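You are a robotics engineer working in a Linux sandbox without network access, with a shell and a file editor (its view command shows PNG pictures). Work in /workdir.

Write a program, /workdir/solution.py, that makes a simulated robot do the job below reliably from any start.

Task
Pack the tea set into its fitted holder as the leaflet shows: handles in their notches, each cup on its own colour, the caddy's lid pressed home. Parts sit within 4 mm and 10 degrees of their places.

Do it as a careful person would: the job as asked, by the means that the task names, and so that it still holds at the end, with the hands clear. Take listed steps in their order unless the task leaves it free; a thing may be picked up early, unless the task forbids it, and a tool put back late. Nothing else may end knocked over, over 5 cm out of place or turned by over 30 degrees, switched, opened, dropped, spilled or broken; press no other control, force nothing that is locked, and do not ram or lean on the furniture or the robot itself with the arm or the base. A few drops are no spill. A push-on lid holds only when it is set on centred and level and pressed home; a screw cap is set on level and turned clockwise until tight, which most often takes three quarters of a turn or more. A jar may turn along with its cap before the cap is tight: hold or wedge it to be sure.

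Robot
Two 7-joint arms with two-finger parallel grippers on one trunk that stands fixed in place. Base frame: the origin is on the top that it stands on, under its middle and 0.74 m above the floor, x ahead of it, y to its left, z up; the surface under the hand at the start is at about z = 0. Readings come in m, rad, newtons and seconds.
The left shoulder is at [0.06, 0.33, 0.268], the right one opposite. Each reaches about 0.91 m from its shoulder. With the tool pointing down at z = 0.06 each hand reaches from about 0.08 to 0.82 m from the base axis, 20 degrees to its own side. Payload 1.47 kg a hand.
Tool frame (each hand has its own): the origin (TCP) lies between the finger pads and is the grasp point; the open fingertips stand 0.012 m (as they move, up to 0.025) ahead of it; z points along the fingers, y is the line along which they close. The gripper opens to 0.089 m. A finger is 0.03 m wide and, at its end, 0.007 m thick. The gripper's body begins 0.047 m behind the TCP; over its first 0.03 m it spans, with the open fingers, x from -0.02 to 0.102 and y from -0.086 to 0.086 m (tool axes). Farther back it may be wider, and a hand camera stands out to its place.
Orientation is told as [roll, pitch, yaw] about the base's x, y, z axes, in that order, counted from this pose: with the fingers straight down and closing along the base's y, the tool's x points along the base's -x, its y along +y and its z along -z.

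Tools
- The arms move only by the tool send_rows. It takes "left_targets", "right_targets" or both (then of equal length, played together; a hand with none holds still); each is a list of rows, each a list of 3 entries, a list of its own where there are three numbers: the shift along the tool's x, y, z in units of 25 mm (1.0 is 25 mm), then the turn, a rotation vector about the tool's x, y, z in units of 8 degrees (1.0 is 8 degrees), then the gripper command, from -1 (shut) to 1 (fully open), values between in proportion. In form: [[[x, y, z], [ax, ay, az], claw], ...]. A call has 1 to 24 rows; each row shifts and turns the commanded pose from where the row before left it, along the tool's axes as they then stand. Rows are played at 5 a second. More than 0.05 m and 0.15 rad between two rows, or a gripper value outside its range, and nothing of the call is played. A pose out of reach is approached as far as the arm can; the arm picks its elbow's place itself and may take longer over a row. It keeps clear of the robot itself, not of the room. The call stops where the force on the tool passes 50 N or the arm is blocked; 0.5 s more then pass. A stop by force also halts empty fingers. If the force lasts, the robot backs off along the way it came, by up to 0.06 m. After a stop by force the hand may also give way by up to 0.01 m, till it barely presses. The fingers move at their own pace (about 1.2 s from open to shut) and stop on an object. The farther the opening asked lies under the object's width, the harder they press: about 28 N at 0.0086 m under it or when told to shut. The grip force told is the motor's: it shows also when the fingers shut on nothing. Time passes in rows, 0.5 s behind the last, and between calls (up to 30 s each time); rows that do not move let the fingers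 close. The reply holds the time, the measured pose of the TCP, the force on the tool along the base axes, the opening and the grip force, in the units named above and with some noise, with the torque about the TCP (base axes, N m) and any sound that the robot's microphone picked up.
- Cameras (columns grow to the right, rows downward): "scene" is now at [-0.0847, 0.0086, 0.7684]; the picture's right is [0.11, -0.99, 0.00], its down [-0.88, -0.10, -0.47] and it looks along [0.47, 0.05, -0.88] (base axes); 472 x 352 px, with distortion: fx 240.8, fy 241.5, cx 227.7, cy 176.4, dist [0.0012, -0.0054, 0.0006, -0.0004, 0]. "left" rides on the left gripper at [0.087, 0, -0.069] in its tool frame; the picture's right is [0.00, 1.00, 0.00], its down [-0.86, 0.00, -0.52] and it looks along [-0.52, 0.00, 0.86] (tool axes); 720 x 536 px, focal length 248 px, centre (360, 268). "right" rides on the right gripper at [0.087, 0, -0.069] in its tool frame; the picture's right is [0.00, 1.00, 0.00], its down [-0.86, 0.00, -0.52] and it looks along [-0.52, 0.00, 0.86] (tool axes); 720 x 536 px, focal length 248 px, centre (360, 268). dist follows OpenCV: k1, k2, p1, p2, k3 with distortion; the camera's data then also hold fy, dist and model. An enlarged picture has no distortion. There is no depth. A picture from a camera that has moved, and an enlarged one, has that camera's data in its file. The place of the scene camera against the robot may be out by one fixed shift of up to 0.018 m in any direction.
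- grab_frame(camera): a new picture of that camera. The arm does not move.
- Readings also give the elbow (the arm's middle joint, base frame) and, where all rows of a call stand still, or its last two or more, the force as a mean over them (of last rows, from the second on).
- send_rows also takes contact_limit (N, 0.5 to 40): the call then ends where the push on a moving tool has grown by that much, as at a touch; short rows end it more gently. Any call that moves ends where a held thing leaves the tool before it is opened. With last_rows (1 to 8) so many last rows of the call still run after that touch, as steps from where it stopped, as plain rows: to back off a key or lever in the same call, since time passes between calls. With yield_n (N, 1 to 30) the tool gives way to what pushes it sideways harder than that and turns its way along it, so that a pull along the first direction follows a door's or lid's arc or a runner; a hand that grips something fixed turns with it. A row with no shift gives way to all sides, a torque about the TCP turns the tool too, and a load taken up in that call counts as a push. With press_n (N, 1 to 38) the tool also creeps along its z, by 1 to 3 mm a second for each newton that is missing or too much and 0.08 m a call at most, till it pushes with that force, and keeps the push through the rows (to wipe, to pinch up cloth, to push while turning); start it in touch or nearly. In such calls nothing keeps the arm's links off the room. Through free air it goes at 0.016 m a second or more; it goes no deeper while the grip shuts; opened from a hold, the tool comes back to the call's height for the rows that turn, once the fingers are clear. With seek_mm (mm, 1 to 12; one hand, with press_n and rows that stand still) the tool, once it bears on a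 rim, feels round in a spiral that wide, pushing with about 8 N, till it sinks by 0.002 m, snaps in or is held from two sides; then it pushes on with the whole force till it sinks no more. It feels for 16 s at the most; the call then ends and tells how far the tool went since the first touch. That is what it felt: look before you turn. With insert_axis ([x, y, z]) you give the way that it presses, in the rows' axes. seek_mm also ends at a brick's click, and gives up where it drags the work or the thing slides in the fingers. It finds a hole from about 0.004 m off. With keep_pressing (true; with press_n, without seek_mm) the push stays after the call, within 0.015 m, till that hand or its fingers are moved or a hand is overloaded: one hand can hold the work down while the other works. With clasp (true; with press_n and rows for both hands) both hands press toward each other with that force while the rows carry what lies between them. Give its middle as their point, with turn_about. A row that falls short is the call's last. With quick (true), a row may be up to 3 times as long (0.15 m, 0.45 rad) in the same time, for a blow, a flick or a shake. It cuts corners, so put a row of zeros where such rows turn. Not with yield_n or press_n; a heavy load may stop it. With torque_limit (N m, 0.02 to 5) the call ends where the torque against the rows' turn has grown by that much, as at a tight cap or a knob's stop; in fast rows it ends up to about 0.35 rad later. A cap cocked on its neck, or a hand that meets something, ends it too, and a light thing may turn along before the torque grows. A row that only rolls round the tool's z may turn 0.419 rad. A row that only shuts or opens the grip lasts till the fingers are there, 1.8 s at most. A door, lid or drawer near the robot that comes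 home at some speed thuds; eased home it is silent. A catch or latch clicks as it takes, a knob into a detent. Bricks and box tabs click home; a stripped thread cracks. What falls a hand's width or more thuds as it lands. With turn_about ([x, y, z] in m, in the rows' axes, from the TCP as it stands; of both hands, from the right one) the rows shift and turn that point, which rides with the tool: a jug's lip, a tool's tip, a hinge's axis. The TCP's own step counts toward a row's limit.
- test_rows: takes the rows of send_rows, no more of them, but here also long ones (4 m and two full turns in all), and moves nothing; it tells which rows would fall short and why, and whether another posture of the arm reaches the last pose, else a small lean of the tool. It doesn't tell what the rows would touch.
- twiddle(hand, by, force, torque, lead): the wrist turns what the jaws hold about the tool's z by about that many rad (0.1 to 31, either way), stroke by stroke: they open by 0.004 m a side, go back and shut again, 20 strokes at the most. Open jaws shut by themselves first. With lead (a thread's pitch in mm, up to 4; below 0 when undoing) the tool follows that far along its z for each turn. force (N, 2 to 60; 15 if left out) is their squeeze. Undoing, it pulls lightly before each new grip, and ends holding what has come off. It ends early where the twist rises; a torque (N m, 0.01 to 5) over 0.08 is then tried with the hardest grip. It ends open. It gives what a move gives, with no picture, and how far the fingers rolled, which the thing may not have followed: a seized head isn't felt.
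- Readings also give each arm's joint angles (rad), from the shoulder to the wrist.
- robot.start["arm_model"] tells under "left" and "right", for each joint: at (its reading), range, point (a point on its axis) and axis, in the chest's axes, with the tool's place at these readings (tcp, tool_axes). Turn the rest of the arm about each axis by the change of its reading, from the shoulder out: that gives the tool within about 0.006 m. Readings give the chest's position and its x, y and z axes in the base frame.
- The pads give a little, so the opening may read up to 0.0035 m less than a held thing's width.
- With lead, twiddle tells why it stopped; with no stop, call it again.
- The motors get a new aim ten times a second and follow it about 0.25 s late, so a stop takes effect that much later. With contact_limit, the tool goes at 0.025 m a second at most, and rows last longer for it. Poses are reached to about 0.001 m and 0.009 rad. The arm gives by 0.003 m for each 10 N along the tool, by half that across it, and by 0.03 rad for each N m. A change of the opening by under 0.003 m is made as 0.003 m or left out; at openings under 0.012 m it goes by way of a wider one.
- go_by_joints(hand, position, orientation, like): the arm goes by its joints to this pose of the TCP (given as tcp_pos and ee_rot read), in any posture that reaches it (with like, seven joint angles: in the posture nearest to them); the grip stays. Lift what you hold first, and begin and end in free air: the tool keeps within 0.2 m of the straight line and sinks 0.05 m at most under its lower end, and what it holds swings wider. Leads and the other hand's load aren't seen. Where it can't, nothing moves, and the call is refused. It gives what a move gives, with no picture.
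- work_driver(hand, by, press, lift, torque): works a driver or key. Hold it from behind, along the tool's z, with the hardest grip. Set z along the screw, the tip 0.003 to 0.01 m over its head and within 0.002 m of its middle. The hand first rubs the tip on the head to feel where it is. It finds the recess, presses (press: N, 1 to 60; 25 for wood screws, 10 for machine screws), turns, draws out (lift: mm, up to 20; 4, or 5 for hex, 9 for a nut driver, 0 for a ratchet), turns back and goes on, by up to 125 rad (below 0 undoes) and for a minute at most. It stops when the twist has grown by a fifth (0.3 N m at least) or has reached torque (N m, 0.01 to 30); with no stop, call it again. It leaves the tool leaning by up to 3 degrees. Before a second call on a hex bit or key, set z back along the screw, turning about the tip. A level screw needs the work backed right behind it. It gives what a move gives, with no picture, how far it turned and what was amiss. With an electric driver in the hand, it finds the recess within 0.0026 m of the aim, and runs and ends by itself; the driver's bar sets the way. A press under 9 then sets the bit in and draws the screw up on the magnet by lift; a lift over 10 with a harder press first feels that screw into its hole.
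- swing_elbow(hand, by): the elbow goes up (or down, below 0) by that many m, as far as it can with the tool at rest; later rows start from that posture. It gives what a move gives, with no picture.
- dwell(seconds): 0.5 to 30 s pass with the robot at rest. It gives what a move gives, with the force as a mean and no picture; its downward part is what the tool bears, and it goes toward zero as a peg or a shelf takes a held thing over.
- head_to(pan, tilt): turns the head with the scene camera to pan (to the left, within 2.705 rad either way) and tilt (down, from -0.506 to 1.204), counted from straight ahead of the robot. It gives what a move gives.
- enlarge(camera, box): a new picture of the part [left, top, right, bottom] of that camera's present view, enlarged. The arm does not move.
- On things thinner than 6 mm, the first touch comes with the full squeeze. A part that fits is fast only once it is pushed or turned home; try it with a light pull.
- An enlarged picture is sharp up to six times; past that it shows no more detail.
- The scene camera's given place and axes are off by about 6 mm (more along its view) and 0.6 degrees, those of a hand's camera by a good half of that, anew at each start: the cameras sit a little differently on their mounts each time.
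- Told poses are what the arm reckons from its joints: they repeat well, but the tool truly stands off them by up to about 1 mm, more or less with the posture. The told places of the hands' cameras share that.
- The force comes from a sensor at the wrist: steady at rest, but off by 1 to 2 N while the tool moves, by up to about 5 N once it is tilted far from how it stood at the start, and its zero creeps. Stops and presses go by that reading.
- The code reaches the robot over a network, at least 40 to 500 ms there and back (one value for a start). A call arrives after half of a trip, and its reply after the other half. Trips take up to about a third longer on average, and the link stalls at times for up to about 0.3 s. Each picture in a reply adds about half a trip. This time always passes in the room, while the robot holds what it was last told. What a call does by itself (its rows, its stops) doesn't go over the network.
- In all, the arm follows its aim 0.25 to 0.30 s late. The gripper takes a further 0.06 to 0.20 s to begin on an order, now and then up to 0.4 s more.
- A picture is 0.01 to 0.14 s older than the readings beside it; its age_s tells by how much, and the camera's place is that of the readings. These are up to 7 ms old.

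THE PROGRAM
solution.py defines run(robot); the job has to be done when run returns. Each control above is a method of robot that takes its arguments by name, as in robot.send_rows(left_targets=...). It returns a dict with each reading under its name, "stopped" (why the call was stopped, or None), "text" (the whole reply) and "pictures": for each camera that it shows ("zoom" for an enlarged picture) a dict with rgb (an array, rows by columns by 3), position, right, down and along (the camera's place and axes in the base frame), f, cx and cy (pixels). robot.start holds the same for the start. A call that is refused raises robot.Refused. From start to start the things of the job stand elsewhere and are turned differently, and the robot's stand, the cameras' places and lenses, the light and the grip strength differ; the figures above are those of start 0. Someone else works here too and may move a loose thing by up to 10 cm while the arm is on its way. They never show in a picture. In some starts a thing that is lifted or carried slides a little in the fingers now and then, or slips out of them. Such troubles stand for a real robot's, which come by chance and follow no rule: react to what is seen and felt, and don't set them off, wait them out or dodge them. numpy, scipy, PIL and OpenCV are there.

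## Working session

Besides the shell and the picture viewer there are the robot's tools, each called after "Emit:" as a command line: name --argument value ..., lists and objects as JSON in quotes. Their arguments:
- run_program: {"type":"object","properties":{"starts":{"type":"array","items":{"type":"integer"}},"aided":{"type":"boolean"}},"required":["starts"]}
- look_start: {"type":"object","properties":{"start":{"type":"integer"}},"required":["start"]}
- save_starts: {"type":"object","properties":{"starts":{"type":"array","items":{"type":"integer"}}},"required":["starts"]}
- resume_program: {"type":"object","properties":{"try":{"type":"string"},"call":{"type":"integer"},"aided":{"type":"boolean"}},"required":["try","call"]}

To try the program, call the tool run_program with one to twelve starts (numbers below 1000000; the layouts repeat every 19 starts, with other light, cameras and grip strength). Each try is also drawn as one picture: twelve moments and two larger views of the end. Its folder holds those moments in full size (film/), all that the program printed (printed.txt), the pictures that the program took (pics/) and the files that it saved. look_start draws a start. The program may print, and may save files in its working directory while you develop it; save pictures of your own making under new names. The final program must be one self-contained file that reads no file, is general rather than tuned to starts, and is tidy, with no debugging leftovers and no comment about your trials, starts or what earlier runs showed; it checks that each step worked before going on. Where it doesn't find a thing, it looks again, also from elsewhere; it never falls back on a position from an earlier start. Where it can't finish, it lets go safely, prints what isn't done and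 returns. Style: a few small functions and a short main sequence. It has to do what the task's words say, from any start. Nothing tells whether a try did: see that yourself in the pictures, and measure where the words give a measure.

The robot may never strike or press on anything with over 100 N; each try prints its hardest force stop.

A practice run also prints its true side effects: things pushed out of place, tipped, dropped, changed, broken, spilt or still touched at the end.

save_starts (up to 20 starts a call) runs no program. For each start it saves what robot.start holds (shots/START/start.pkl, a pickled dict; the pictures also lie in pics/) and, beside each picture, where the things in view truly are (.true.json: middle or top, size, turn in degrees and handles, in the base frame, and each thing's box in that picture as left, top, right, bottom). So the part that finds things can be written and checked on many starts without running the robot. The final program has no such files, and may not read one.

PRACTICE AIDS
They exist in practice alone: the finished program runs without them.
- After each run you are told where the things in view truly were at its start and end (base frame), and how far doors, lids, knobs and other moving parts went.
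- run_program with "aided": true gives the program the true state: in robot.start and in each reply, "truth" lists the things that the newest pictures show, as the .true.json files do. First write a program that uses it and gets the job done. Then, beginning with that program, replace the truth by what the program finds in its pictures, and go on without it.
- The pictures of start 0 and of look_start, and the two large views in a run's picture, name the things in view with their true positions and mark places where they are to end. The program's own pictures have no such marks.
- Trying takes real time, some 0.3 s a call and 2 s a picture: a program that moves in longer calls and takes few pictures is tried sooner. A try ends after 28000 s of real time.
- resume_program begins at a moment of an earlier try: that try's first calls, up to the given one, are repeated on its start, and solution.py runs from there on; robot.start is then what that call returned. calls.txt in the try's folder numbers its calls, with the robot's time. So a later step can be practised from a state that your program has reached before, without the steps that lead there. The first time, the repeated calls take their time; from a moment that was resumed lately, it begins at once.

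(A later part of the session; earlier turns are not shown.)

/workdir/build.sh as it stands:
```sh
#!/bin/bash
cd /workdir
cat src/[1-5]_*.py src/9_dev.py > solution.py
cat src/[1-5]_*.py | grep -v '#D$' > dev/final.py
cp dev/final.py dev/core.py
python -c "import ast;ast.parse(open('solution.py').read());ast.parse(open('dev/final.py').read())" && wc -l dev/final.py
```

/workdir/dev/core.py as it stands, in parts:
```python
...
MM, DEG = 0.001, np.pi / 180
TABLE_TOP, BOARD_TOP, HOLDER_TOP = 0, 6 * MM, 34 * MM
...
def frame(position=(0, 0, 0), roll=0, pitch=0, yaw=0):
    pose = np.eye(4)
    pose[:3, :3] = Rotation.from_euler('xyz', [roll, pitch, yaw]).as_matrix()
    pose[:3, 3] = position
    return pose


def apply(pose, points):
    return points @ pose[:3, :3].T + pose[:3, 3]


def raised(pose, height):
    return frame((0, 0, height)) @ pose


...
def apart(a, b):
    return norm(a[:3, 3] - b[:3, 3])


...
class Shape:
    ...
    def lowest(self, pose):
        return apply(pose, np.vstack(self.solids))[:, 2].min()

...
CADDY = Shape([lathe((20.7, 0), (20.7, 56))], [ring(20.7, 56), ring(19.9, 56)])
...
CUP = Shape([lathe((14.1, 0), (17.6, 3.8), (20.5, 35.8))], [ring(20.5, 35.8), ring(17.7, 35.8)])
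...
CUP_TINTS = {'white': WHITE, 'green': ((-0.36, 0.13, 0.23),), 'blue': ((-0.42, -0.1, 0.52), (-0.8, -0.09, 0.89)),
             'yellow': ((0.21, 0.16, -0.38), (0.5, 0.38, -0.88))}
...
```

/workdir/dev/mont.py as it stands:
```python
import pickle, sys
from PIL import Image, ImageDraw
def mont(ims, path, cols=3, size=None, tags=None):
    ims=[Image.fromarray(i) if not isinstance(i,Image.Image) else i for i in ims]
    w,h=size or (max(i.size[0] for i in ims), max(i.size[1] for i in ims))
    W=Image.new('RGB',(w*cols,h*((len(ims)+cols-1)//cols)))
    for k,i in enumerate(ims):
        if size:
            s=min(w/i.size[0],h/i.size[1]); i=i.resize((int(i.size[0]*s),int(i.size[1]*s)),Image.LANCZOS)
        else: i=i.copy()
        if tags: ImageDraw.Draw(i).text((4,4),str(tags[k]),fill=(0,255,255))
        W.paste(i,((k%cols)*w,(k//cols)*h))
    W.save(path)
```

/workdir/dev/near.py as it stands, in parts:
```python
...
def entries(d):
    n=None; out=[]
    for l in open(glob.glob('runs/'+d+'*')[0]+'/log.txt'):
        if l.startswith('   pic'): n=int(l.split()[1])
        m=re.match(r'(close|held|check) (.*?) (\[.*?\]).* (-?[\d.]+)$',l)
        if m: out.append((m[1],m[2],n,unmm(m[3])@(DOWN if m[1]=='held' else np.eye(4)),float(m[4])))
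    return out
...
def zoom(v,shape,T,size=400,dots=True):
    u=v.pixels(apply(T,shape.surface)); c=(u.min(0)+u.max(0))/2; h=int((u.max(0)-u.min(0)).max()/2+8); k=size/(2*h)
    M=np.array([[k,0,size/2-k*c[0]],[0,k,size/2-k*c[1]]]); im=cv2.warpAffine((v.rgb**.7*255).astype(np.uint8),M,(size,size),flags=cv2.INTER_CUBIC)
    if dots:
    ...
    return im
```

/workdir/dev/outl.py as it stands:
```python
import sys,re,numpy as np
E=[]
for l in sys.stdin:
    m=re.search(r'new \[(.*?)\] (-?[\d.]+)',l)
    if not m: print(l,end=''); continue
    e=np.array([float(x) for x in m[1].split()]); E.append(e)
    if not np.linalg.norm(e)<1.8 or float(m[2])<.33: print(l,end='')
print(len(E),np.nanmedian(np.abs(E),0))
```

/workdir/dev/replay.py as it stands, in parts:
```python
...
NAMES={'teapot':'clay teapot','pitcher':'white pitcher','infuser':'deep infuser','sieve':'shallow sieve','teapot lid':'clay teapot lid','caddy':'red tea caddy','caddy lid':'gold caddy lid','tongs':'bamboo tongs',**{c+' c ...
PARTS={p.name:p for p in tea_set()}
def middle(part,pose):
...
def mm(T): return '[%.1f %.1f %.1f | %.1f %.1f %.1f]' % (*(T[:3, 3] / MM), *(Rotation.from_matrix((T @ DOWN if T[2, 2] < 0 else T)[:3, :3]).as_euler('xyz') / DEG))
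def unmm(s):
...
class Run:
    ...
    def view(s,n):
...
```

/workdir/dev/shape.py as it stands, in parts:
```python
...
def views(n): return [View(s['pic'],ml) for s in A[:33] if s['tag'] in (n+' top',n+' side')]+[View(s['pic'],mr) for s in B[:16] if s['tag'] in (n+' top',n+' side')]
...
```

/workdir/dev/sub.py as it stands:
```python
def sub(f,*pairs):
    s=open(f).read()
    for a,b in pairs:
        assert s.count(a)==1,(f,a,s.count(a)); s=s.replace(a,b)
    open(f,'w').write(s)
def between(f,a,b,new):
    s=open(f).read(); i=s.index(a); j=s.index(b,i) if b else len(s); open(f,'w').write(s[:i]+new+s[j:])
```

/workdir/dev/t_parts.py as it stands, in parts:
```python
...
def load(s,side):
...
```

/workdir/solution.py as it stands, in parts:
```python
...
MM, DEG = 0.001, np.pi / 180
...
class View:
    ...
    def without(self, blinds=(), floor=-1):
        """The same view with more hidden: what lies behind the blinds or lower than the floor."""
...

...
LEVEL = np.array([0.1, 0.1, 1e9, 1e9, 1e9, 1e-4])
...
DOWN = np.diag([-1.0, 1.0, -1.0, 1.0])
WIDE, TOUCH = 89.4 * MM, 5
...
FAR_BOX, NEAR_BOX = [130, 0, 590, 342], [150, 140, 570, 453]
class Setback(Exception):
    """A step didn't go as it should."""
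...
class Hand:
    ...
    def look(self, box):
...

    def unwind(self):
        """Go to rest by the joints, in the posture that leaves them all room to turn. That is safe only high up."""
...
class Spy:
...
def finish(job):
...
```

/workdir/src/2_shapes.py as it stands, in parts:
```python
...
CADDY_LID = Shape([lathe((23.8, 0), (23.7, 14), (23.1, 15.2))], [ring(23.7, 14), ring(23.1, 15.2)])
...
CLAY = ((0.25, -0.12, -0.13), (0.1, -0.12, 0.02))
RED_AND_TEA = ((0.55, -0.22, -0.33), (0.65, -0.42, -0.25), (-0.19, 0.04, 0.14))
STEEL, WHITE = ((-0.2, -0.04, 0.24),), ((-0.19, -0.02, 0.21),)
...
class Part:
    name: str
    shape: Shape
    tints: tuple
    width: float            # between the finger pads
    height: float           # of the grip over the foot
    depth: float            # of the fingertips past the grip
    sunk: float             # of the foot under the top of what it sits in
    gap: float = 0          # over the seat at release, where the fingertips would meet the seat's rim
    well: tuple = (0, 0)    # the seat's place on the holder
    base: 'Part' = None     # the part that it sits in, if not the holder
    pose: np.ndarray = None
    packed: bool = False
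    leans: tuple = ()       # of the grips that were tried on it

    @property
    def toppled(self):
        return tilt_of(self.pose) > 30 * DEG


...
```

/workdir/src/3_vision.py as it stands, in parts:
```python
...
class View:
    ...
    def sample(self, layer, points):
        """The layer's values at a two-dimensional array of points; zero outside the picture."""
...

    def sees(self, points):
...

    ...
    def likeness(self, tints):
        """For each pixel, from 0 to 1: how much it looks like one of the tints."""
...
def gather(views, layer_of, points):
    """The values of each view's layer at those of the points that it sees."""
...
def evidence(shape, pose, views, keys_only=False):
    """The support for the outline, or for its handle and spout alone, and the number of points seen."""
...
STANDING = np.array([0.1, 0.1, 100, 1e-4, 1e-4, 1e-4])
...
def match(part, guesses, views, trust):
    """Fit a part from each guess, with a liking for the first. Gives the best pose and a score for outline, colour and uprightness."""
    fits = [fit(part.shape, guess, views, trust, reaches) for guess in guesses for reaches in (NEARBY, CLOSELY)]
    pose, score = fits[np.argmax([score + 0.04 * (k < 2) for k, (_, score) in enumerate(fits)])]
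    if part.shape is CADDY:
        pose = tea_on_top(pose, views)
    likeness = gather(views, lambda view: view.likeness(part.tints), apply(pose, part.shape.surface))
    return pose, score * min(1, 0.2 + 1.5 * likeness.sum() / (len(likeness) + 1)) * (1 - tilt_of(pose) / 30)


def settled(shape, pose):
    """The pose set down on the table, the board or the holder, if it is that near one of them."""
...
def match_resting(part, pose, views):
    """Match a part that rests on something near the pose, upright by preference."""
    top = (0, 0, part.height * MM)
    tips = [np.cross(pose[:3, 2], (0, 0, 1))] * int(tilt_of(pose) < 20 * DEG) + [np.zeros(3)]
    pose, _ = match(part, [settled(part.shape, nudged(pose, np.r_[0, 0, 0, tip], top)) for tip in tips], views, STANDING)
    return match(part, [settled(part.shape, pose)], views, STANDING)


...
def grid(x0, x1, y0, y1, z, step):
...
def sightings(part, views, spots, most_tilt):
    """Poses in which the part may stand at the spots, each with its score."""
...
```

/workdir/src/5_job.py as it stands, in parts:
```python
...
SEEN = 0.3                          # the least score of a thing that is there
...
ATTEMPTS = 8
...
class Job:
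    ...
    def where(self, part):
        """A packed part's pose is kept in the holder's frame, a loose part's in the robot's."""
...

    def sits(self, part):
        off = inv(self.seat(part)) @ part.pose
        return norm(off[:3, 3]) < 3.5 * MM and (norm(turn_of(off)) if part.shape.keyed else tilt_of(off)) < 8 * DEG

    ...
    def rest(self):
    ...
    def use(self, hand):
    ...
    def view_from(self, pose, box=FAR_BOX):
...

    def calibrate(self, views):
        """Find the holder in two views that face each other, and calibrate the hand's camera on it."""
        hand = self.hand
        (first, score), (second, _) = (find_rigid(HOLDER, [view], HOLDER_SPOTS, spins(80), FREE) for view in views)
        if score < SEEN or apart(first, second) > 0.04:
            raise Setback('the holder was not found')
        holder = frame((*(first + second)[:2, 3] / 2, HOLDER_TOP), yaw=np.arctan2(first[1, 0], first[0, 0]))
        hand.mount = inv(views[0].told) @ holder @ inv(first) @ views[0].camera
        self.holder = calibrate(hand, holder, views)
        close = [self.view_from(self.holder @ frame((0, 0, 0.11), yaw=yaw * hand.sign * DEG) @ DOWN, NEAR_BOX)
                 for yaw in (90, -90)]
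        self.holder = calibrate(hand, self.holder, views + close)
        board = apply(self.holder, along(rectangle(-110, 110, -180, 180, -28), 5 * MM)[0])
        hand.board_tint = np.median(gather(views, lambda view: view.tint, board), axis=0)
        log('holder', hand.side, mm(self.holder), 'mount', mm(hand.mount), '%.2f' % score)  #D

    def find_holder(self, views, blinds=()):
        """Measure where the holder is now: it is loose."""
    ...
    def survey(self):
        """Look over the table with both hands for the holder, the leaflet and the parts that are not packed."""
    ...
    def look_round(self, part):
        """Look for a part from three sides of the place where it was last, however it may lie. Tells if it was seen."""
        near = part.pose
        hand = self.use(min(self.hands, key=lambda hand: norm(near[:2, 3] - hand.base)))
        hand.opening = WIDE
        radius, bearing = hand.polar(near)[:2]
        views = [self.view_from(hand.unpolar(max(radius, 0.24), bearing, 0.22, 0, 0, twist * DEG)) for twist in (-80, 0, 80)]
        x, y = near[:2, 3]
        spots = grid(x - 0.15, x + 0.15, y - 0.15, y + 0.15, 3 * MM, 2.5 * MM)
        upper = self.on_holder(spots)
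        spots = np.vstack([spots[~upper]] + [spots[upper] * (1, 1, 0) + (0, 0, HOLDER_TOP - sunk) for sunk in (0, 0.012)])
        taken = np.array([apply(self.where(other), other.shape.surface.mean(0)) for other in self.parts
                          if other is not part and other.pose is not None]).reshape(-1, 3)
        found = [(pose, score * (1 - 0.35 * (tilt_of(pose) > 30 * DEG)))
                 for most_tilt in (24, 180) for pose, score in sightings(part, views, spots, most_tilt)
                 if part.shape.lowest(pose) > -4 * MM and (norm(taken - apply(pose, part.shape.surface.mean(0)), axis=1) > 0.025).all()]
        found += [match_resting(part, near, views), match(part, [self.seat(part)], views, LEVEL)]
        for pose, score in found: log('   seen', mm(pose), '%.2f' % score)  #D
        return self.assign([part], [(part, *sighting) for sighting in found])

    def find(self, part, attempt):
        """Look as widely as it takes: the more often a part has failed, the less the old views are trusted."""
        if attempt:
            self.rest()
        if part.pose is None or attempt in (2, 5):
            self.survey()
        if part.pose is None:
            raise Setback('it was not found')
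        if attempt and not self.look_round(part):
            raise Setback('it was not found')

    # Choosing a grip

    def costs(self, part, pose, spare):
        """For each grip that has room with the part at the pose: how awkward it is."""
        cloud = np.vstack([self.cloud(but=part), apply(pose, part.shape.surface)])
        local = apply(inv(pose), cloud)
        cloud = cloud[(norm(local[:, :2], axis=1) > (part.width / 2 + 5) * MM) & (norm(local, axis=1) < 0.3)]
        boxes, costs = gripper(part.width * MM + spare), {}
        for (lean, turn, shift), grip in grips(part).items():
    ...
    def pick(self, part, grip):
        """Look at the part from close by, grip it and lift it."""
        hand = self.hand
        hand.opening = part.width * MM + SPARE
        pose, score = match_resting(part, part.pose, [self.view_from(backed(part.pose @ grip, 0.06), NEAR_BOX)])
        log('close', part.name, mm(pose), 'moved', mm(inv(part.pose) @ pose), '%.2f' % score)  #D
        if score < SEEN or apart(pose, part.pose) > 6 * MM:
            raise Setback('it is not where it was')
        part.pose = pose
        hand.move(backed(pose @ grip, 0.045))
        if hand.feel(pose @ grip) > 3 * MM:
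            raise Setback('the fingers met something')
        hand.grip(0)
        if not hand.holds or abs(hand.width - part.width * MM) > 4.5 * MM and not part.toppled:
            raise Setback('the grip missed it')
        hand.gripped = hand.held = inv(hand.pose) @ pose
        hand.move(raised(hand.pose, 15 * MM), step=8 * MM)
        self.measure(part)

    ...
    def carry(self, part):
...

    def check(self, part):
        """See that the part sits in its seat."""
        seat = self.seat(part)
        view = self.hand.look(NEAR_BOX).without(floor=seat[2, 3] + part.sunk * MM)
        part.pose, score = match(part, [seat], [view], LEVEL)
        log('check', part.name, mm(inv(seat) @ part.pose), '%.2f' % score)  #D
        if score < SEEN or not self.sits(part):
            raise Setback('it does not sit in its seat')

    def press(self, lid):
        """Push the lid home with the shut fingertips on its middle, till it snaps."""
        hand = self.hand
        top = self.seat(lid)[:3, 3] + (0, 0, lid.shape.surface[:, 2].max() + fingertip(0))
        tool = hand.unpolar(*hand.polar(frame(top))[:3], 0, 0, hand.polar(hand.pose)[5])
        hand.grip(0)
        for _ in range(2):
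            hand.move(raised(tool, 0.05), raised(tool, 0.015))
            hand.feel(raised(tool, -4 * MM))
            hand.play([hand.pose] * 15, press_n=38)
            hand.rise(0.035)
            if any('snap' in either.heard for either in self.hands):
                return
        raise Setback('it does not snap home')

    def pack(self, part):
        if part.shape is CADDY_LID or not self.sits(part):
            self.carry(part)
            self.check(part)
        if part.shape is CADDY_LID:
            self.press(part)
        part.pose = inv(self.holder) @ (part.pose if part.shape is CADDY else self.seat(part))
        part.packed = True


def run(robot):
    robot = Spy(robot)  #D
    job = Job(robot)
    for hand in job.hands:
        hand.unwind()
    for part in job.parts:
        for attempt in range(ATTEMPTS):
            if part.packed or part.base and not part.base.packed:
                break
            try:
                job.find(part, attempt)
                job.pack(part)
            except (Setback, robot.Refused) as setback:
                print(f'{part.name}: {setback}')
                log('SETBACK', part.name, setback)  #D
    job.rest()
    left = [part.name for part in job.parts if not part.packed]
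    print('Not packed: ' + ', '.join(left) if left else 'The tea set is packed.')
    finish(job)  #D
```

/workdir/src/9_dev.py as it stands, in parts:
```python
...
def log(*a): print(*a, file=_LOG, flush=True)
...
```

```bash
cd /workdir && sed -i 's/score + 0.04 \* (k < 2)/score + 0.06 * (k < 2)/' src/3_vision.py && ./build.sh && sed -n 296,303p runs/019_start48/log.txt | cut -c1-120 && cat > dev/t_caddy.py <<'EOF'
import sys; sys.path.insert(0,'dev')
from replay import *
from near import zoom
from mont import mont
R=Run('019_start48'); p=PARTS['caddy']; ims=[];tags=[]
for ns in ((225,227,229),(292,294,296)):
    vs=[R.view(n) for n in ns]; t=vs[0].truth[NAMES['caddy']]; x,y,z=t['centre']
    spots=grid(x-.13,x+.17,y-.17,y+.13,3*MM,2.5*MM); S=[s for m in (24,180) for s in sightings(p,vs,spots,m)]
    for pose,q in S:
        h,n=evidence(p.shape,pose,vs); l=gather(vs,lambda v:v.likeness(p.tints),apply(pose,p.shape.surface)).mean()
        print(np.round((middle(p,pose)-t['centre'])/MM,1),'axis',np.round(pose[:3,2],2),'low %.1f q %.2f edges %.2f like %.2f'%(p.shape.lowest(pose)/MM,q,h/(n+10),l))
    pose=max(S,key=by_score)[0]; ims+=[zoom(v,p.shape,pose,230) for v in vs]; tags+=ns
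mont(ims,'view/a.png',6,None,tags)
EOF
python dev/t_caddy.py
```

```text
1040 dev/final.py
   rows right 13 {} [426.3 -246.4 221.2 | 0.3 0.1 -167.2] off [-0.4 -0.1 -1.2 | -0.3 0.1 0.0] w 88.3 [ 0.1 -0.2 -0.3] No
   pic 227 right
   rows right 14 {} [427.9 -246.9 219.3 | 0.1 0.0 -86.8] off [-0.6 1.2 0.7 | -0.1 0.0 -0.4] w 88.3 [0.2 0.2 0.3] None 51
   pic 229 right
   seen [350.7 -243.1 27.5 | 88.9 -20.5 -153.3] 0.30
   seen [427.5 -244.7 69.4 | 1.6 0.9 8.5] 0.02
   seen [366.6 -172.8 20.5 | -0.0 0.0 -89.7] 0.07
found caddy [350.7 -243.1 27.5 | 88.9 -20.5 -153.3] 0.30
[102.2  57.3   7.3] axis [ 0.01  0.01 -1.  ] low 6.0 q 0.08 edges 0.33 like 0.04
[ -2.6 -72.8  -4.3] axis [-0.1  -0.01  1.  ] low -7.2 q 0.26 edges 0.46 like 0.25
[-19.1 -83.8   6.5] axis [0.39 0.35 0.85] low -1.2 q 0.23 edges 0.36 like 0.31
[ -7.7 -59.    7.2] axis [ 0.17 -0.37  0.91] low 0.2 q 0.14 edges 0.24 like 0.24
[-0.9 -0.4 -0.2] axis [-0.45  0.9   0.  ] low 6.0 q 0.48 edges 0.61 like 0.42
[-28.8 -89.8   5.1] axis [0.73 0.46 0.51] low 0.0 q 0.24 edges 0.41 like 0.28
[-61.5  -9.5   7.8] axis [ 0.56 -0.19  0.8 ] low -0.0 q 0.09 edges 0.28 like 0.09
[  4.  -68.8   2.2] axis [-0.87 -0.49 -0.07] low 6.7 q 0.18 edges 0.35 like 0.23Traceback (most recent call last):
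  File "/workdir/dev/t_caddy.py", line 7, in <module>
    vs=[R.view(n) for n in ns]; t=vs[0].truth[NAMES['caddy']]; x,y,z=t['centre']
        ~~~~~~^^^
  File "/workdir/dev/replay.py", line 21, in view
    v=s.V[n]; pic=dict(v['pic'],rgb=np.array(Image.open(s.files[n]).convert('RGB')))
      ~~~^^^
KeyError: 296
```

View /workdir/view/a.png

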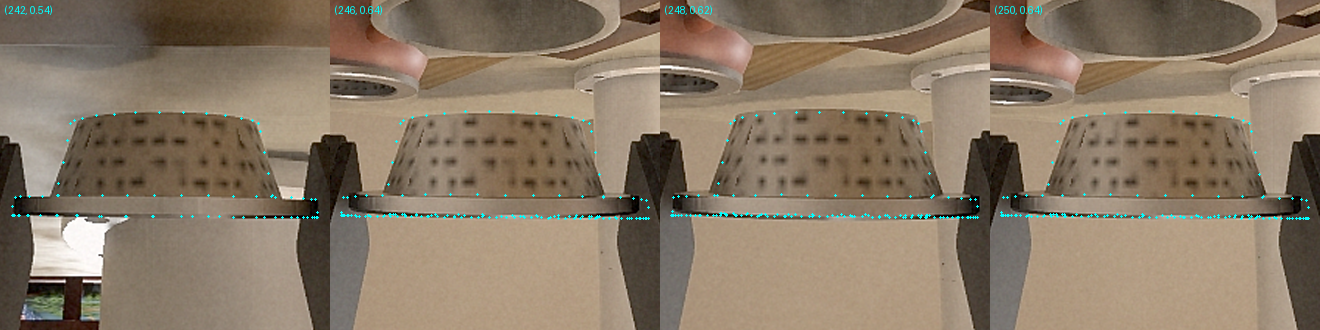

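```bash
cd /workdir && sed -i 's/(292,294,296)/(290,292,294)/' dev/t_caddy.py && python - <<'EOF'
import sys; sys.path.insert(0,'dev')
from replay import *
for d in ('019_start48','019_start49','019_start50','019_start52'):
    R=Run(d); k=0
    for n in R.V:
        t={t['name']:t for t in R.V[n]['truth'] or []}.get('red tea caddy')
        if not t or not (n<25 or d.endswith('48') and n in(225,227,229,234,252,292,294)): continue
        v=R.view(n); P=np.array(t['centre'])+np.random.default_rng(0).normal(size=(400,3))*.008; P=P[v.sees(P)]
        if len(P)<300: continue
        T=v.sample(v.tint,P[None])[0]-v.hand.board_tint; red=T[:,0]-T[:,1]>.3
        if red.sum()>30 and (k<2 or n>200): k+=1; print(d,n,red.sum(),np.round(np.percentile(T[red],[20,50,80],axis=0),2).tolist())
EOF
```

```text
019_start48 6 42 [[0.24, -0.26, -0.29], [0.38, -0.22, -0.18], [0.5, -0.17, -0.0]]
019_start48 8 102 [[0.42, -0.37, -0.36], [0.59, -0.3, -0.31], [0.7, -0.21, -0.14]]
019_start48 225 386 [[0.43, -0.43, -0.33], [0.59, -0.37, -0.23], [0.65, -0.15, -0.18]]
019_start48 227 365 [[0.36, -0.37, -0.29], [0.48, -0.34, -0.17], [0.56, -0.2, -0.06]]
019_start48 229 333 [[0.3, -0.37, -0.25], [0.44, -0.33, -0.16], [0.55, -0.2, 0.0]]
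019_start48 234 391 [[0.6, -0.45, -0.31], [0.69, -0.41, -0.26], [0.72, -0.33, -0.23]]
019_start48 252 391 [[0.19, -0.32, 0.05], [0.22, -0.3, 0.08], [0.27, -0.29, 0.1]]
019_start48 292 396 [[0.41, -0.39, -0.09], [0.45, -0.38, -0.07], [0.48, -0.36, -0.05]]
019_start48 294 395 [[0.57, -0.45, -0.18], [0.6, -0.44, -0.17], [0.63, -0.42, -0.15]]
019_start49 13 275 [[0.56, -0.42, -0.43], [0.71, -0.36, -0.33], [0.76, -0.21, -0.22]]
019_start49 16 295 [[0.6, -0.41, -0.41], [0.68, -0.36, -0.33], [0.72, -0.22, -0.26]]
019_start50 11 332 [[0.54, -0.36, -0.47], [0.69, -0.32, -0.41], [0.77, -0.2, -0.24]]
019_start50 13 253 [[0.56, -0.39, -0.41], [0.7, -0.34, -0.34], [0.74, -0.23, -0.25]]
019_start52 6 150 [[0.42, -0.33, -0.41], [0.63, -0.29, -0.36], [0.71, -0.2, -0.18]]
019_start52 8 132 [[0.45, -0.36, -0.37], [0.63, -0.31, -0.34], [0.71, -0.24, -0.14]]
```

```bash
cd /workdir && python - <<'EOF'
import sys; sys.path.insert(0,'dev')
from sub import *
sub('src/2_shapes.py',("((0.55, -0.22, -0.33), (0.65, -0.42, -0.25), (-0.19, 0.04, 0.14))","((0.66, -0.33, -0.33), (0.45, -0.31, -0.14), (-0.19, 0.04, 0.14))"))
sub('src/5_job.py',("(1 - 0.35 * (tilt_of","(1 - 0.2 * (tilt_of"))
EOF
./build.sh && python dev/t_caddy.py
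```

```text
1040 dev/final.py
[ -2.6 -72.8  -4.3] axis [-0.1  -0.01  1.  ] low -7.2 q 0.27 edges 0.46 like 0.26
[-19.  -83.7   6.5] axis [0.39 0.34 0.86] low -1.1 q 0.23 edges 0.36 like 0.31
[96.2 61.7  1.2] axis [-0.05  0.03 -1.  ] low -0.9 q 0.08 edges 0.36 like 0.03
[ -7.7 -59.    7.2] axis [ 0.17 -0.37  0.91] low 0.2 q 0.14 edges 0.24 like 0.26
[-0.9 -0.4 -0.2] axis [-0.45  0.9   0.  ] low 6.0 q 0.55 edges 0.61 like 0.50
[-28.8 -89.8   5.1] axis [0.73 0.46 0.51] low 0.0 q 0.24 edges 0.41 like 0.28
[-61.5  -9.5   7.8] axis [ 0.56 -0.19  0.8 ] low -0.0 q 0.09 edges 0.28 like 0.08
[  4.  -68.8   2.2] axis [-0.87 -0.49 -0.07] low 6.7 q 0.18 edges 0.35 like 0.23
[-0.5  0.5 -0. ] axis [-0. -0. -1.] low 5.9 q 0.50 edges 0.61 like 0.48
[-75.3 -45.1 -12.5] axis [-0.13 -0.08  0.99] low -9.4 q 0.32 edges 0.50 like 0.29
[-94.3 -52.8   0.1] axis [0.49 0.23 0.84] low -0.6 q 0.24 edges 0.35 like 0.33
[ 4.2  3.2 -1.5] axis [ 0.22  0.13 -0.97] low 0.1 q 0.28 edges 0.35 like 0.45
[-0.5  0.5 -0. ] axis [-0. -0. -1.] low 5.9 q 0.50 edges 0.61 like 0.48
[-105.4  -60.4   -4.5] axis [0.81 0.46 0.37] low 0.0 q 0.26 edges 0.42 like 0.30
[-103.4  -43.3    2.6] axis [ 0.88 -0.21  0.44] low 5.8 q 0.21 edges 0.35 like 0.28
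[-79.7 -33.    4.1] axis [-0.24 -0.79 -0.57] low 5.1 q 0.23 edges 0.39 like 0.29
```

View /workdir/view/a.png

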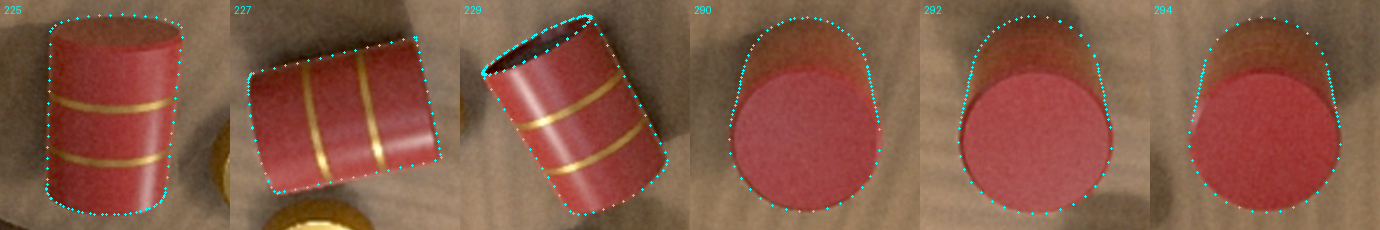

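```bash
cd /workdir && cat > dev/t_found.py <<'EOF'
import sys,re; sys.path.insert(0,'dev')
from replay import *
for d in sys.argv[1:]:
    d=glob.glob('runs/'+d+'*')[0]; V=pickle.load(open(d+'/views.pkl','rb')); T={}
    for v in V[:16]:
        for t in v['truth'] or []: T.setdefault(t['name'],t)
    n=0
    for l in open(d+'/log.txt'):
        if l.startswith('leaflet'): break
        m=re.match(r'found (.*?) (\[.*\]) ([\d.]+)',l)
        if m:
            n+=1; P=unmm(m[2]); t=T[NAMES[m[1]]]; e=(middle(PARTS[m[1]],P)-t['centre'])/MM
            if norm(e)>2.5 or float(m[3])<.45: print(d[5:],m[1],m[2],np.round(e,1),m[3],'true tilt',t.get('tilt'))
    if n<12: print(d,'found',n)
EOF
python dev/t_found.py 018_start47 018_start48 018_start51 018_start53 019_start48 019_start49 019_start50 019_start52; python - <<'EOF'
import sys; sys.path.insert(0,'dev')
from replay import *
from near import zoom,entries
from mont import mont
R=Run('019_start48'); ims=[];tags=[]
for n in list(R.V)[:3]:
    v=R.view(n); ims.append(zoom(v,CUP,frame((.402,-.445,.006)),230,False)); tags.append(n)
for kind,name,n,T,q in entries('019_start48'):
    if name=='green cup' and kind!='check':
        v=R.view(n); P=v.tool@T if kind=='held' else T; ims.append(zoom(v,CUP,P,230)); tags.append((n,q))
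        h,s=evidence(CUP,P,[v]); print(n,q,'edges %.2f'%(h/(s+10)),'like %.2f'%gather([v],lambda v:v.likeness(CUP_TINTS['green']),apply(P,CUP.surface)).mean(),np.round(np.median(gather([v],lambda v:v.tint,apply(P,CUP.surface)),0)-v.hand.board_tint,2))
mont(ims[:6],'view/a.png',6,None,tags)
EOF
```

```text
018_start48 teapot lid [238.6 171.2 6.3 | 0.3 -0.0 -0.0] [-0.4  0.1  0.3] 0.44 true tilt 0
018_start48 caddy [443.1 -277.3 5.9 | 0.5 0.9 0.0] [-1.5  2.5 -0.1] 0.64 true tilt 0
018_start48 green cup [398.4 -443.6 0.8 | 0.8 4.7 0.1] [-2.1  1.2 -5.4] 0.73 true tilt 0
018_start48 yellow cup [458.2 -208.2 6.1 | 0.6 1.0 0.0] [-2.5  2.6 -0. ] 0.69 true tilt 0
018_start51 teapot lid [250.1 387.0 4.1 | -16.2 0.1 -0.7] [ 0.2 -0.1  0.5] 0.44 true tilt 17
018_start53 teapot lid [504.8 345.9 5.5 | 0.1 23.7 0.0] [-1.6  0.9  0.3] 0.44 true tilt 24
019_start48 teapot lid [238.5 171.0 6.4 | 0.2 -0.0 0.0] [-0.5 -0.   0.4] 0.43 true tilt 0
019_start48 caddy [443.4 -277.5 5.9 | 0.4 0.7 0.0] [-1.3  2.3 -0.1] 0.66 true tilt 0
019_start48 green cup [398.2 -444.1 1.1 | 0.0 5.1 0.1] [-2.2  0.9 -5.1] 0.73 true tilt 0
019_start48 yellow cup [458.7 -208.3 6.1 | 0.6 0.6 0.0] [-2.1  2.5 -0. ] 0.70 true tilt 0
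610 0.56 edges 0.64 like 0.47 [-0.32  0.13  0.15]
615 0.33 edges 0.50 like 0.33 [-0.25  0.16  0.1 ]
618 0.43 edges 0.52 like 0.44 [-0.3   0.16  0.12]
620 0.44 edges 0.52 like 0.46 [-0.29  0.16  0.12]
625 0.44 edges 0.52 like 0.45 [-0.3   0.16  0.12]
```

View /workdir/view/a.png

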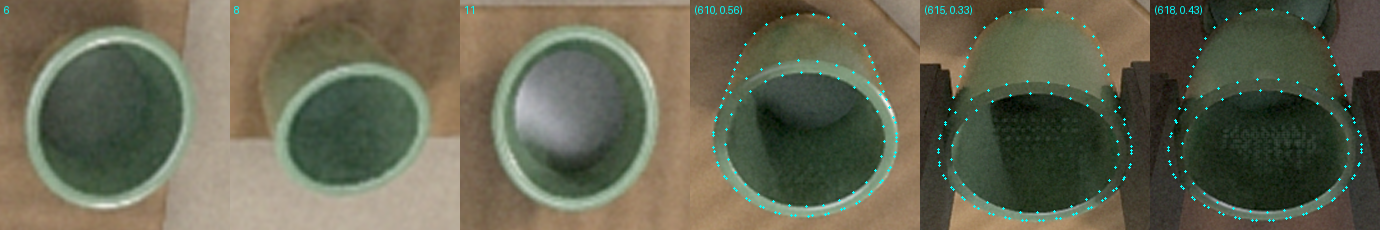

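```bash
cd /workdir && python - <<'EOF'
import sys; sys.path.insert(0,'dev')
from sub import *
sub('src/3_vision.py',
('''    return match(part, [settled(part.shape, pose)], views, STANDING)
''','''    pose = settled(part.shape, pose)
    level = part.shape.lowest(pose)
    other_level = [raised(pose, TABLE_TOP + BOARD_TOP - 2 * level)] if level < 2 * BOARD_TOP else []
    return match(part, [pose, *other_level], views, STANDING)
'''))
sub('src/5_job.py',("apart(pose, part.pose) > 6 * MM","apart(pose, part.pose) > 9 * MM"))
EOF
./build.sh; python - <<'EOF'
import sys; sys.path.insert(0,'dev')
from replay import *
R=Run('019_start48'); p=PARTS['green cup']
for s in ('[398.4 -443.6 0.8 | 0.8 4.7 0.1]','[399.5 -444.3 0.4 | 0.6 -2.2 0.0]'):
    P,q=match_resting(p,unmm(s),[R.view(610)]); print(mm(P),q)
P,q=match_resting(p,unmm('[398.4 -443.6 0.8 | 0.8 4.7 0.1]'),[R.view(n) for n in list(R.V)[:6]]); print(mm(P),q)
EOF
(python dev/t_match.py 019_start48 019_start50 > /tmp/m1.txt & python dev/t_match.py 019_start49 019_start52 > /tmp/m2.txt; wait); cat /tmp/m1.txt /tmp/m2.txt | python dev/outl.py
```

```text
1043 dev/final.py
[404.2 -443.2 6.4 | 0.2 -0.2 0.1] 0.5705241719106626
[404.3 -443.4 6.8 | 0.1 -0.1 -0.1] 0.5640789465709508
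[398.3 -444.0 1.1 | 0.2 5.0 0.1] 0.7290092973799955
48 53 close teapot start [70.2 26.1 -0.2] old [69.8 25.1  0.3] 0.02 new [69.9 25.3  0.2] 0.02 tilt 3  0.3s
48 234 close caddy start [-25.4  50.8   2.2] old [-25.2  50.6   2.7] 0.57 new [-23.7  50.9   2.7] 0.04 tilt 84  0.1s
48 239   held caddy start [-23.4  51.4   3.2] old [-1.3  0.9 -0.5] 0.26 new [-16.8  34.6  -6.7] 0.22 tilt 99  0.2s
48 298 close caddy start [-0.4  0.5 -0.1] old [ 0.  -0.1  0.2] 0.32 new [ 0.1 -0.1  0.3] 0.27 tilt 178  0.1s
49 246   held sieve start [-0.8  1.5  1.1] old [ 2.5 -4.9  2.2] 0.64 new [ 2.5 -4.8  2.2] 0.66 tilt 1  0.2s
49 248   held sieve start [-0.4  1.5  1.1] old [-0.2  1.4  2. ] 0.62 new [-0.3  1.4  2. ] 0.62 tilt 1  0.2s
49 250   held sieve start [-0.4  1.4  1.3] old [ 3.2 -4.7  2.4] 0.64 new [-0.4  1.2  2.1] 0.62 tilt 0  0.2s
49 252   held sieve start [-1.1  1.4  1.2] old [-1.   1.3  2. ] 0.62 new [-1.   1.3  2. ] 0.62 tilt 0  0.2s
49 294   held caddy start [0.8 2.  0.6] old [1.4 1.  0.4] 0.64 new [1.5 1.  0.4] 0.63 tilt 1  0.2s
49 312   held caddy lid start [2.3 0.3 0.4] old [ 2.2 -0.2  0.3] 0.28 new [ 2.3 -0.2  0.4] 0.28 tilt 2  0.2s
49 314   held caddy lid start [1.3 1.4 0.5] old [1.6 1.  0.5] 0.54 new [1.6 1.  0.5] 0.54 tilt 0  0.1s
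176 [0.4 0.4 0.3]
```

```bash
cd /workdir && python - <<'EOF'
import sys; sys.path.insert(0,'dev')
from sub import *
sub('src/2_shapes.py',("    packed: bool = False\n","    packed: bool = False\n    attempts: int = 0\n"))
sub('src/5_job.py',
('''    def calibrate(self, views):
''','''    def views_over_holder(self, height, box):
        return [self.view_from(self.holder @ frame((0, 0, height), yaw=yaw * self.hand.sign * DEG) @ DOWN, box)
                for yaw in (90, -90)]

    def calibrate(self, views):
'''),
('''        close = [self.view_from(self.holder @ frame((0, 0, 0.11), yaw=yaw * hand.sign * DEG) @ DOWN, NEAR_BOX)
                 for yaw in (90, -90)]
        self.holder = calibrate(hand, self.holder, views + close)
''','''        self.holder = calibrate(hand, self.holder, views + self.views_over_holder(0.11, NEAR_BOX))
'''))
between('src/5_job.py','    def find(self, part, attempt):','    # Choosing a grip','''    def find(self, part):
        """Look as widely as it takes: after a failure the old views are not trusted."""
        if part.attempts > 1:
            self.rest()
        if part.pose is None or part.attempts % 3 == 0:
            self.survey()
        if part.pose is None or part.attempts > 1 and not self.look_round(part):
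            raise Setback('it was not found')

''')
between('src/5_job.py','    def check(self, part):','    def press(self, lid):','''    def seen_in_seat(self, part, views):
        seat = self.seat(part)
        pose, score = match(part, [seat], [view.without(floor=seat[2, 3] + part.sunk * MM) for view in views], LEVEL)
        log('check', part.name, mm(inv(seat) @ pose), '%.2f' % score)  #D
        return score > SEEN and self.sits(part, pose)

''')
sub('src/5_job.py',
('''    def sits(self, part):
        off = inv(self.seat(part)) @ part.pose
''','''    def sits(self, part, pose):
        off = inv(self.seat(part)) @ pose
'''))
between('src/5_job.py','    def pack(self, part):',None,'''    def pack(self, part):
        part.attempts += 1
        self.find(part)
        if part.shape is CADDY_LID or not self.sits(part, part.pose):
            self.carry(part)
            if not self.seen_in_seat(part, [self.hand.look(NEAR_BOX)]):
                raise Setback('it does not sit in its seat')
        if part.shape is CADDY_LID:
            self.press(part)
        part.pose, part.packed = inv(self.holder) @ self.seat(part), True

    def inspect(self):
        """Look over the holder once more, for any part on top that has left its seat since it was packed."""
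        self.use(self.hand).opening = WIDE
        views = self.views_over_holder(0.17, NEAR_BOX)
        self.find_holder(views)
        for part in self.parts:
            if part.packed and all(other.base is not part for other in self.parts) and not self.seen_in_seat(part, views):
                part.pose, part.packed = self.where(part), False

    def next_part(self):
        return next((part for part in self.parts
                     if not part.packed and part.attempts < ATTEMPTS and (not part.base or part.base.packed)), None)


def run(robot):
    robot = Spy(robot)  #D
    job = Job(robot)
    for hand in job.hands:
        hand.unwind()
    while part := job.next_part():
        try:
            job.pack(part)
            if not job.next_part():
                job.inspect()
        except (Setback, robot.Refused) as setback:
            print(f'{part.name}: {setback}')
            log('SETBACK', part.name, setback)  #D
    job.rest()
    left = [part.name for part in job.parts if not part.packed]
    print('Not packed: ' + ', '.join(left) if left else 'The tea set is packed.')
    finish(job)  #D
''')
EOF
grep -n "part.pose if part.shape is CADDY" runs/019_start48/solution.py; grep -h "check caddy \|check caddy lid\|lowered caddy" runs/019_start*/log.txt runs/018_start{47,48,51,53}/log.txt | cut -c1-80
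```

```text
1024:        part.pose = inv(self.holder) @ (part.pose if part.shape is CADDY else self.seat(part))
lowered caddy [0.5 -0.7 -1.2 | -0.1 -0.1 0.3]
check caddy [-1.9 1.4 0.0 | -0.0 -0.0 0.0] 0.32
lowered caddy lid [0.5 -0.5 1.8 | -0.2 0.0 0.2]
check caddy lid [-1.4 -1.6 0.0 | -0.0 0.0 -0.0] 0.46
lowered caddy [0.7 0.1 0.1 | -0.1 -0.4 -0.2]
check caddy [-0.9 0.1 -0.0 | 0.0 0.0 -0.0] 0.74
lowered caddy lid [-0.2 0.3 0.2 | 0.0 0.0 0.1]
check caddy lid [-0.8 0.4 -0.0 | 0.0 -0.0 0.0] 0.72
lowered caddy [0.9 -0.2 -0.2 | -0.1 0.0 0.2]
check caddy [-0.4 0.7 0.0 | 0.0 0.0 0.0] 0.74
lowered caddy lid [0.2 -0.5 -0.8 | -0.0 -0.2 -0.0]
check caddy lid [0.6 -0.2 -0.0 | 0.0 -0.0 0.0] 0.73
lowered caddy [-0.1 -0.5 0.0 | 0.1 -0.1 -0.2]
check caddy [0.2 0.6 -0.0 | 0.0 0.0 0.0] 0.75
lowered caddy lid [-0.7 0.1 -0.9 | 0.2 0.2 0.4]
check caddy lid [0.0 1.0 -0.0 | 0.0 -0.0 -0.0] 0.58
lowered caddy [0.8 0.1 0.1 | -0.1 -0.2 -0.1]
check caddy [-1.0 0.6 -0.0 | 0.0 0.0 0.0] 0.75
lowered caddy lid [0.1 -0.8 -0.9 | -0.2 -0.1 0.2]
check caddy lid [0.9 0.6 -0.0 | 0.0 -0.0 0.0] 0.74
lowered caddy [0.9 -0.5 -1.3 | -0.2 -0.2 0.2]
check caddy [-1.5 0.9 -0.0 | 0.0 0.0 -0.0] 0.71
lowered caddy lid [0.5 -0.7 -1.9 | -0.0 -0.0 0.1]
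check caddy lid [0.7 0.7 -0.0 | 0.0 -0.0 -0.0] 0.72
lowered caddy [0.5 -1.0 -0.1 | -0.1 -0.2 -0.2]
check caddy [0.1 0.6 0.0 | 0.0 0.0 0.0] 0.76
lowered caddy lid [0.0 -0.0 -1.3 | -0.1 -0.0 0.4]
check caddy lid [0.5 0.8 -0.0 | 0.0 -0.0 -0.0] 0.78
lowered caddy [0.7 -0.2 -0.6 | 0.1 -0.1 0.2]
check caddy [-1.0 0.6 -0.0 | 0.0 0.0 -0.0] 0.74
lowered caddy lid [-0.0 -0.4 -1.7 | -0.0 0.0 0.2]
check caddy lid [0.8 0.7 -0.0 | 0.0 -0.0 -0.0] 0.77
```

```bash
cd /workdir && python - <<'EOF'
import sys; sys.path.insert(0,'dev')
from sub import *
sub('src/5_job.py',
('''    def seen_in_seat(self, part, views):
        seat = self.seat(part)
''','''    def seen_in_seat(self, part, views):
        """The part's pose if the views show it in its seat, or else None."""
        seat = self.seat(part)
'''),
("        return score > SEEN and self.sits(part, pose)\n","        return pose if score > SEEN and self.sits(part, pose) else None\n"),
('''        if part.shape is CADDY_LID or not self.sits(part, part.pose):
            self.carry(part)
            if not self.seen_in_seat(part, [self.hand.look(NEAR_BOX)]):
                raise Setback('it does not sit in its seat')
''','''        pose = part.pose
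        if part.shape is CADDY_LID or not self.sits(part, pose):
            self.carry(part)
            pose = self.seen_in_seat(part, [self.hand.look(NEAR_BOX)])
        if pose is None:
            raise Setback('it does not sit in its seat')
'''),
("inv(self.holder) @ self.seat(part), True","inv(self.holder) @ (pose if part.shape is CADDY else self.seat(part)), True"),
('''            if part.packed and all(other.base is not part for other in self.parts) and not self.seen_in_seat(part, views):
''','''            on_top = part.packed and all(other.base is not part for other in self.parts)
            if on_top and self.seen_in_seat(part, views) is None:
'''))
EOF
./build.sh
```

```text
1058 dev/final.py
```

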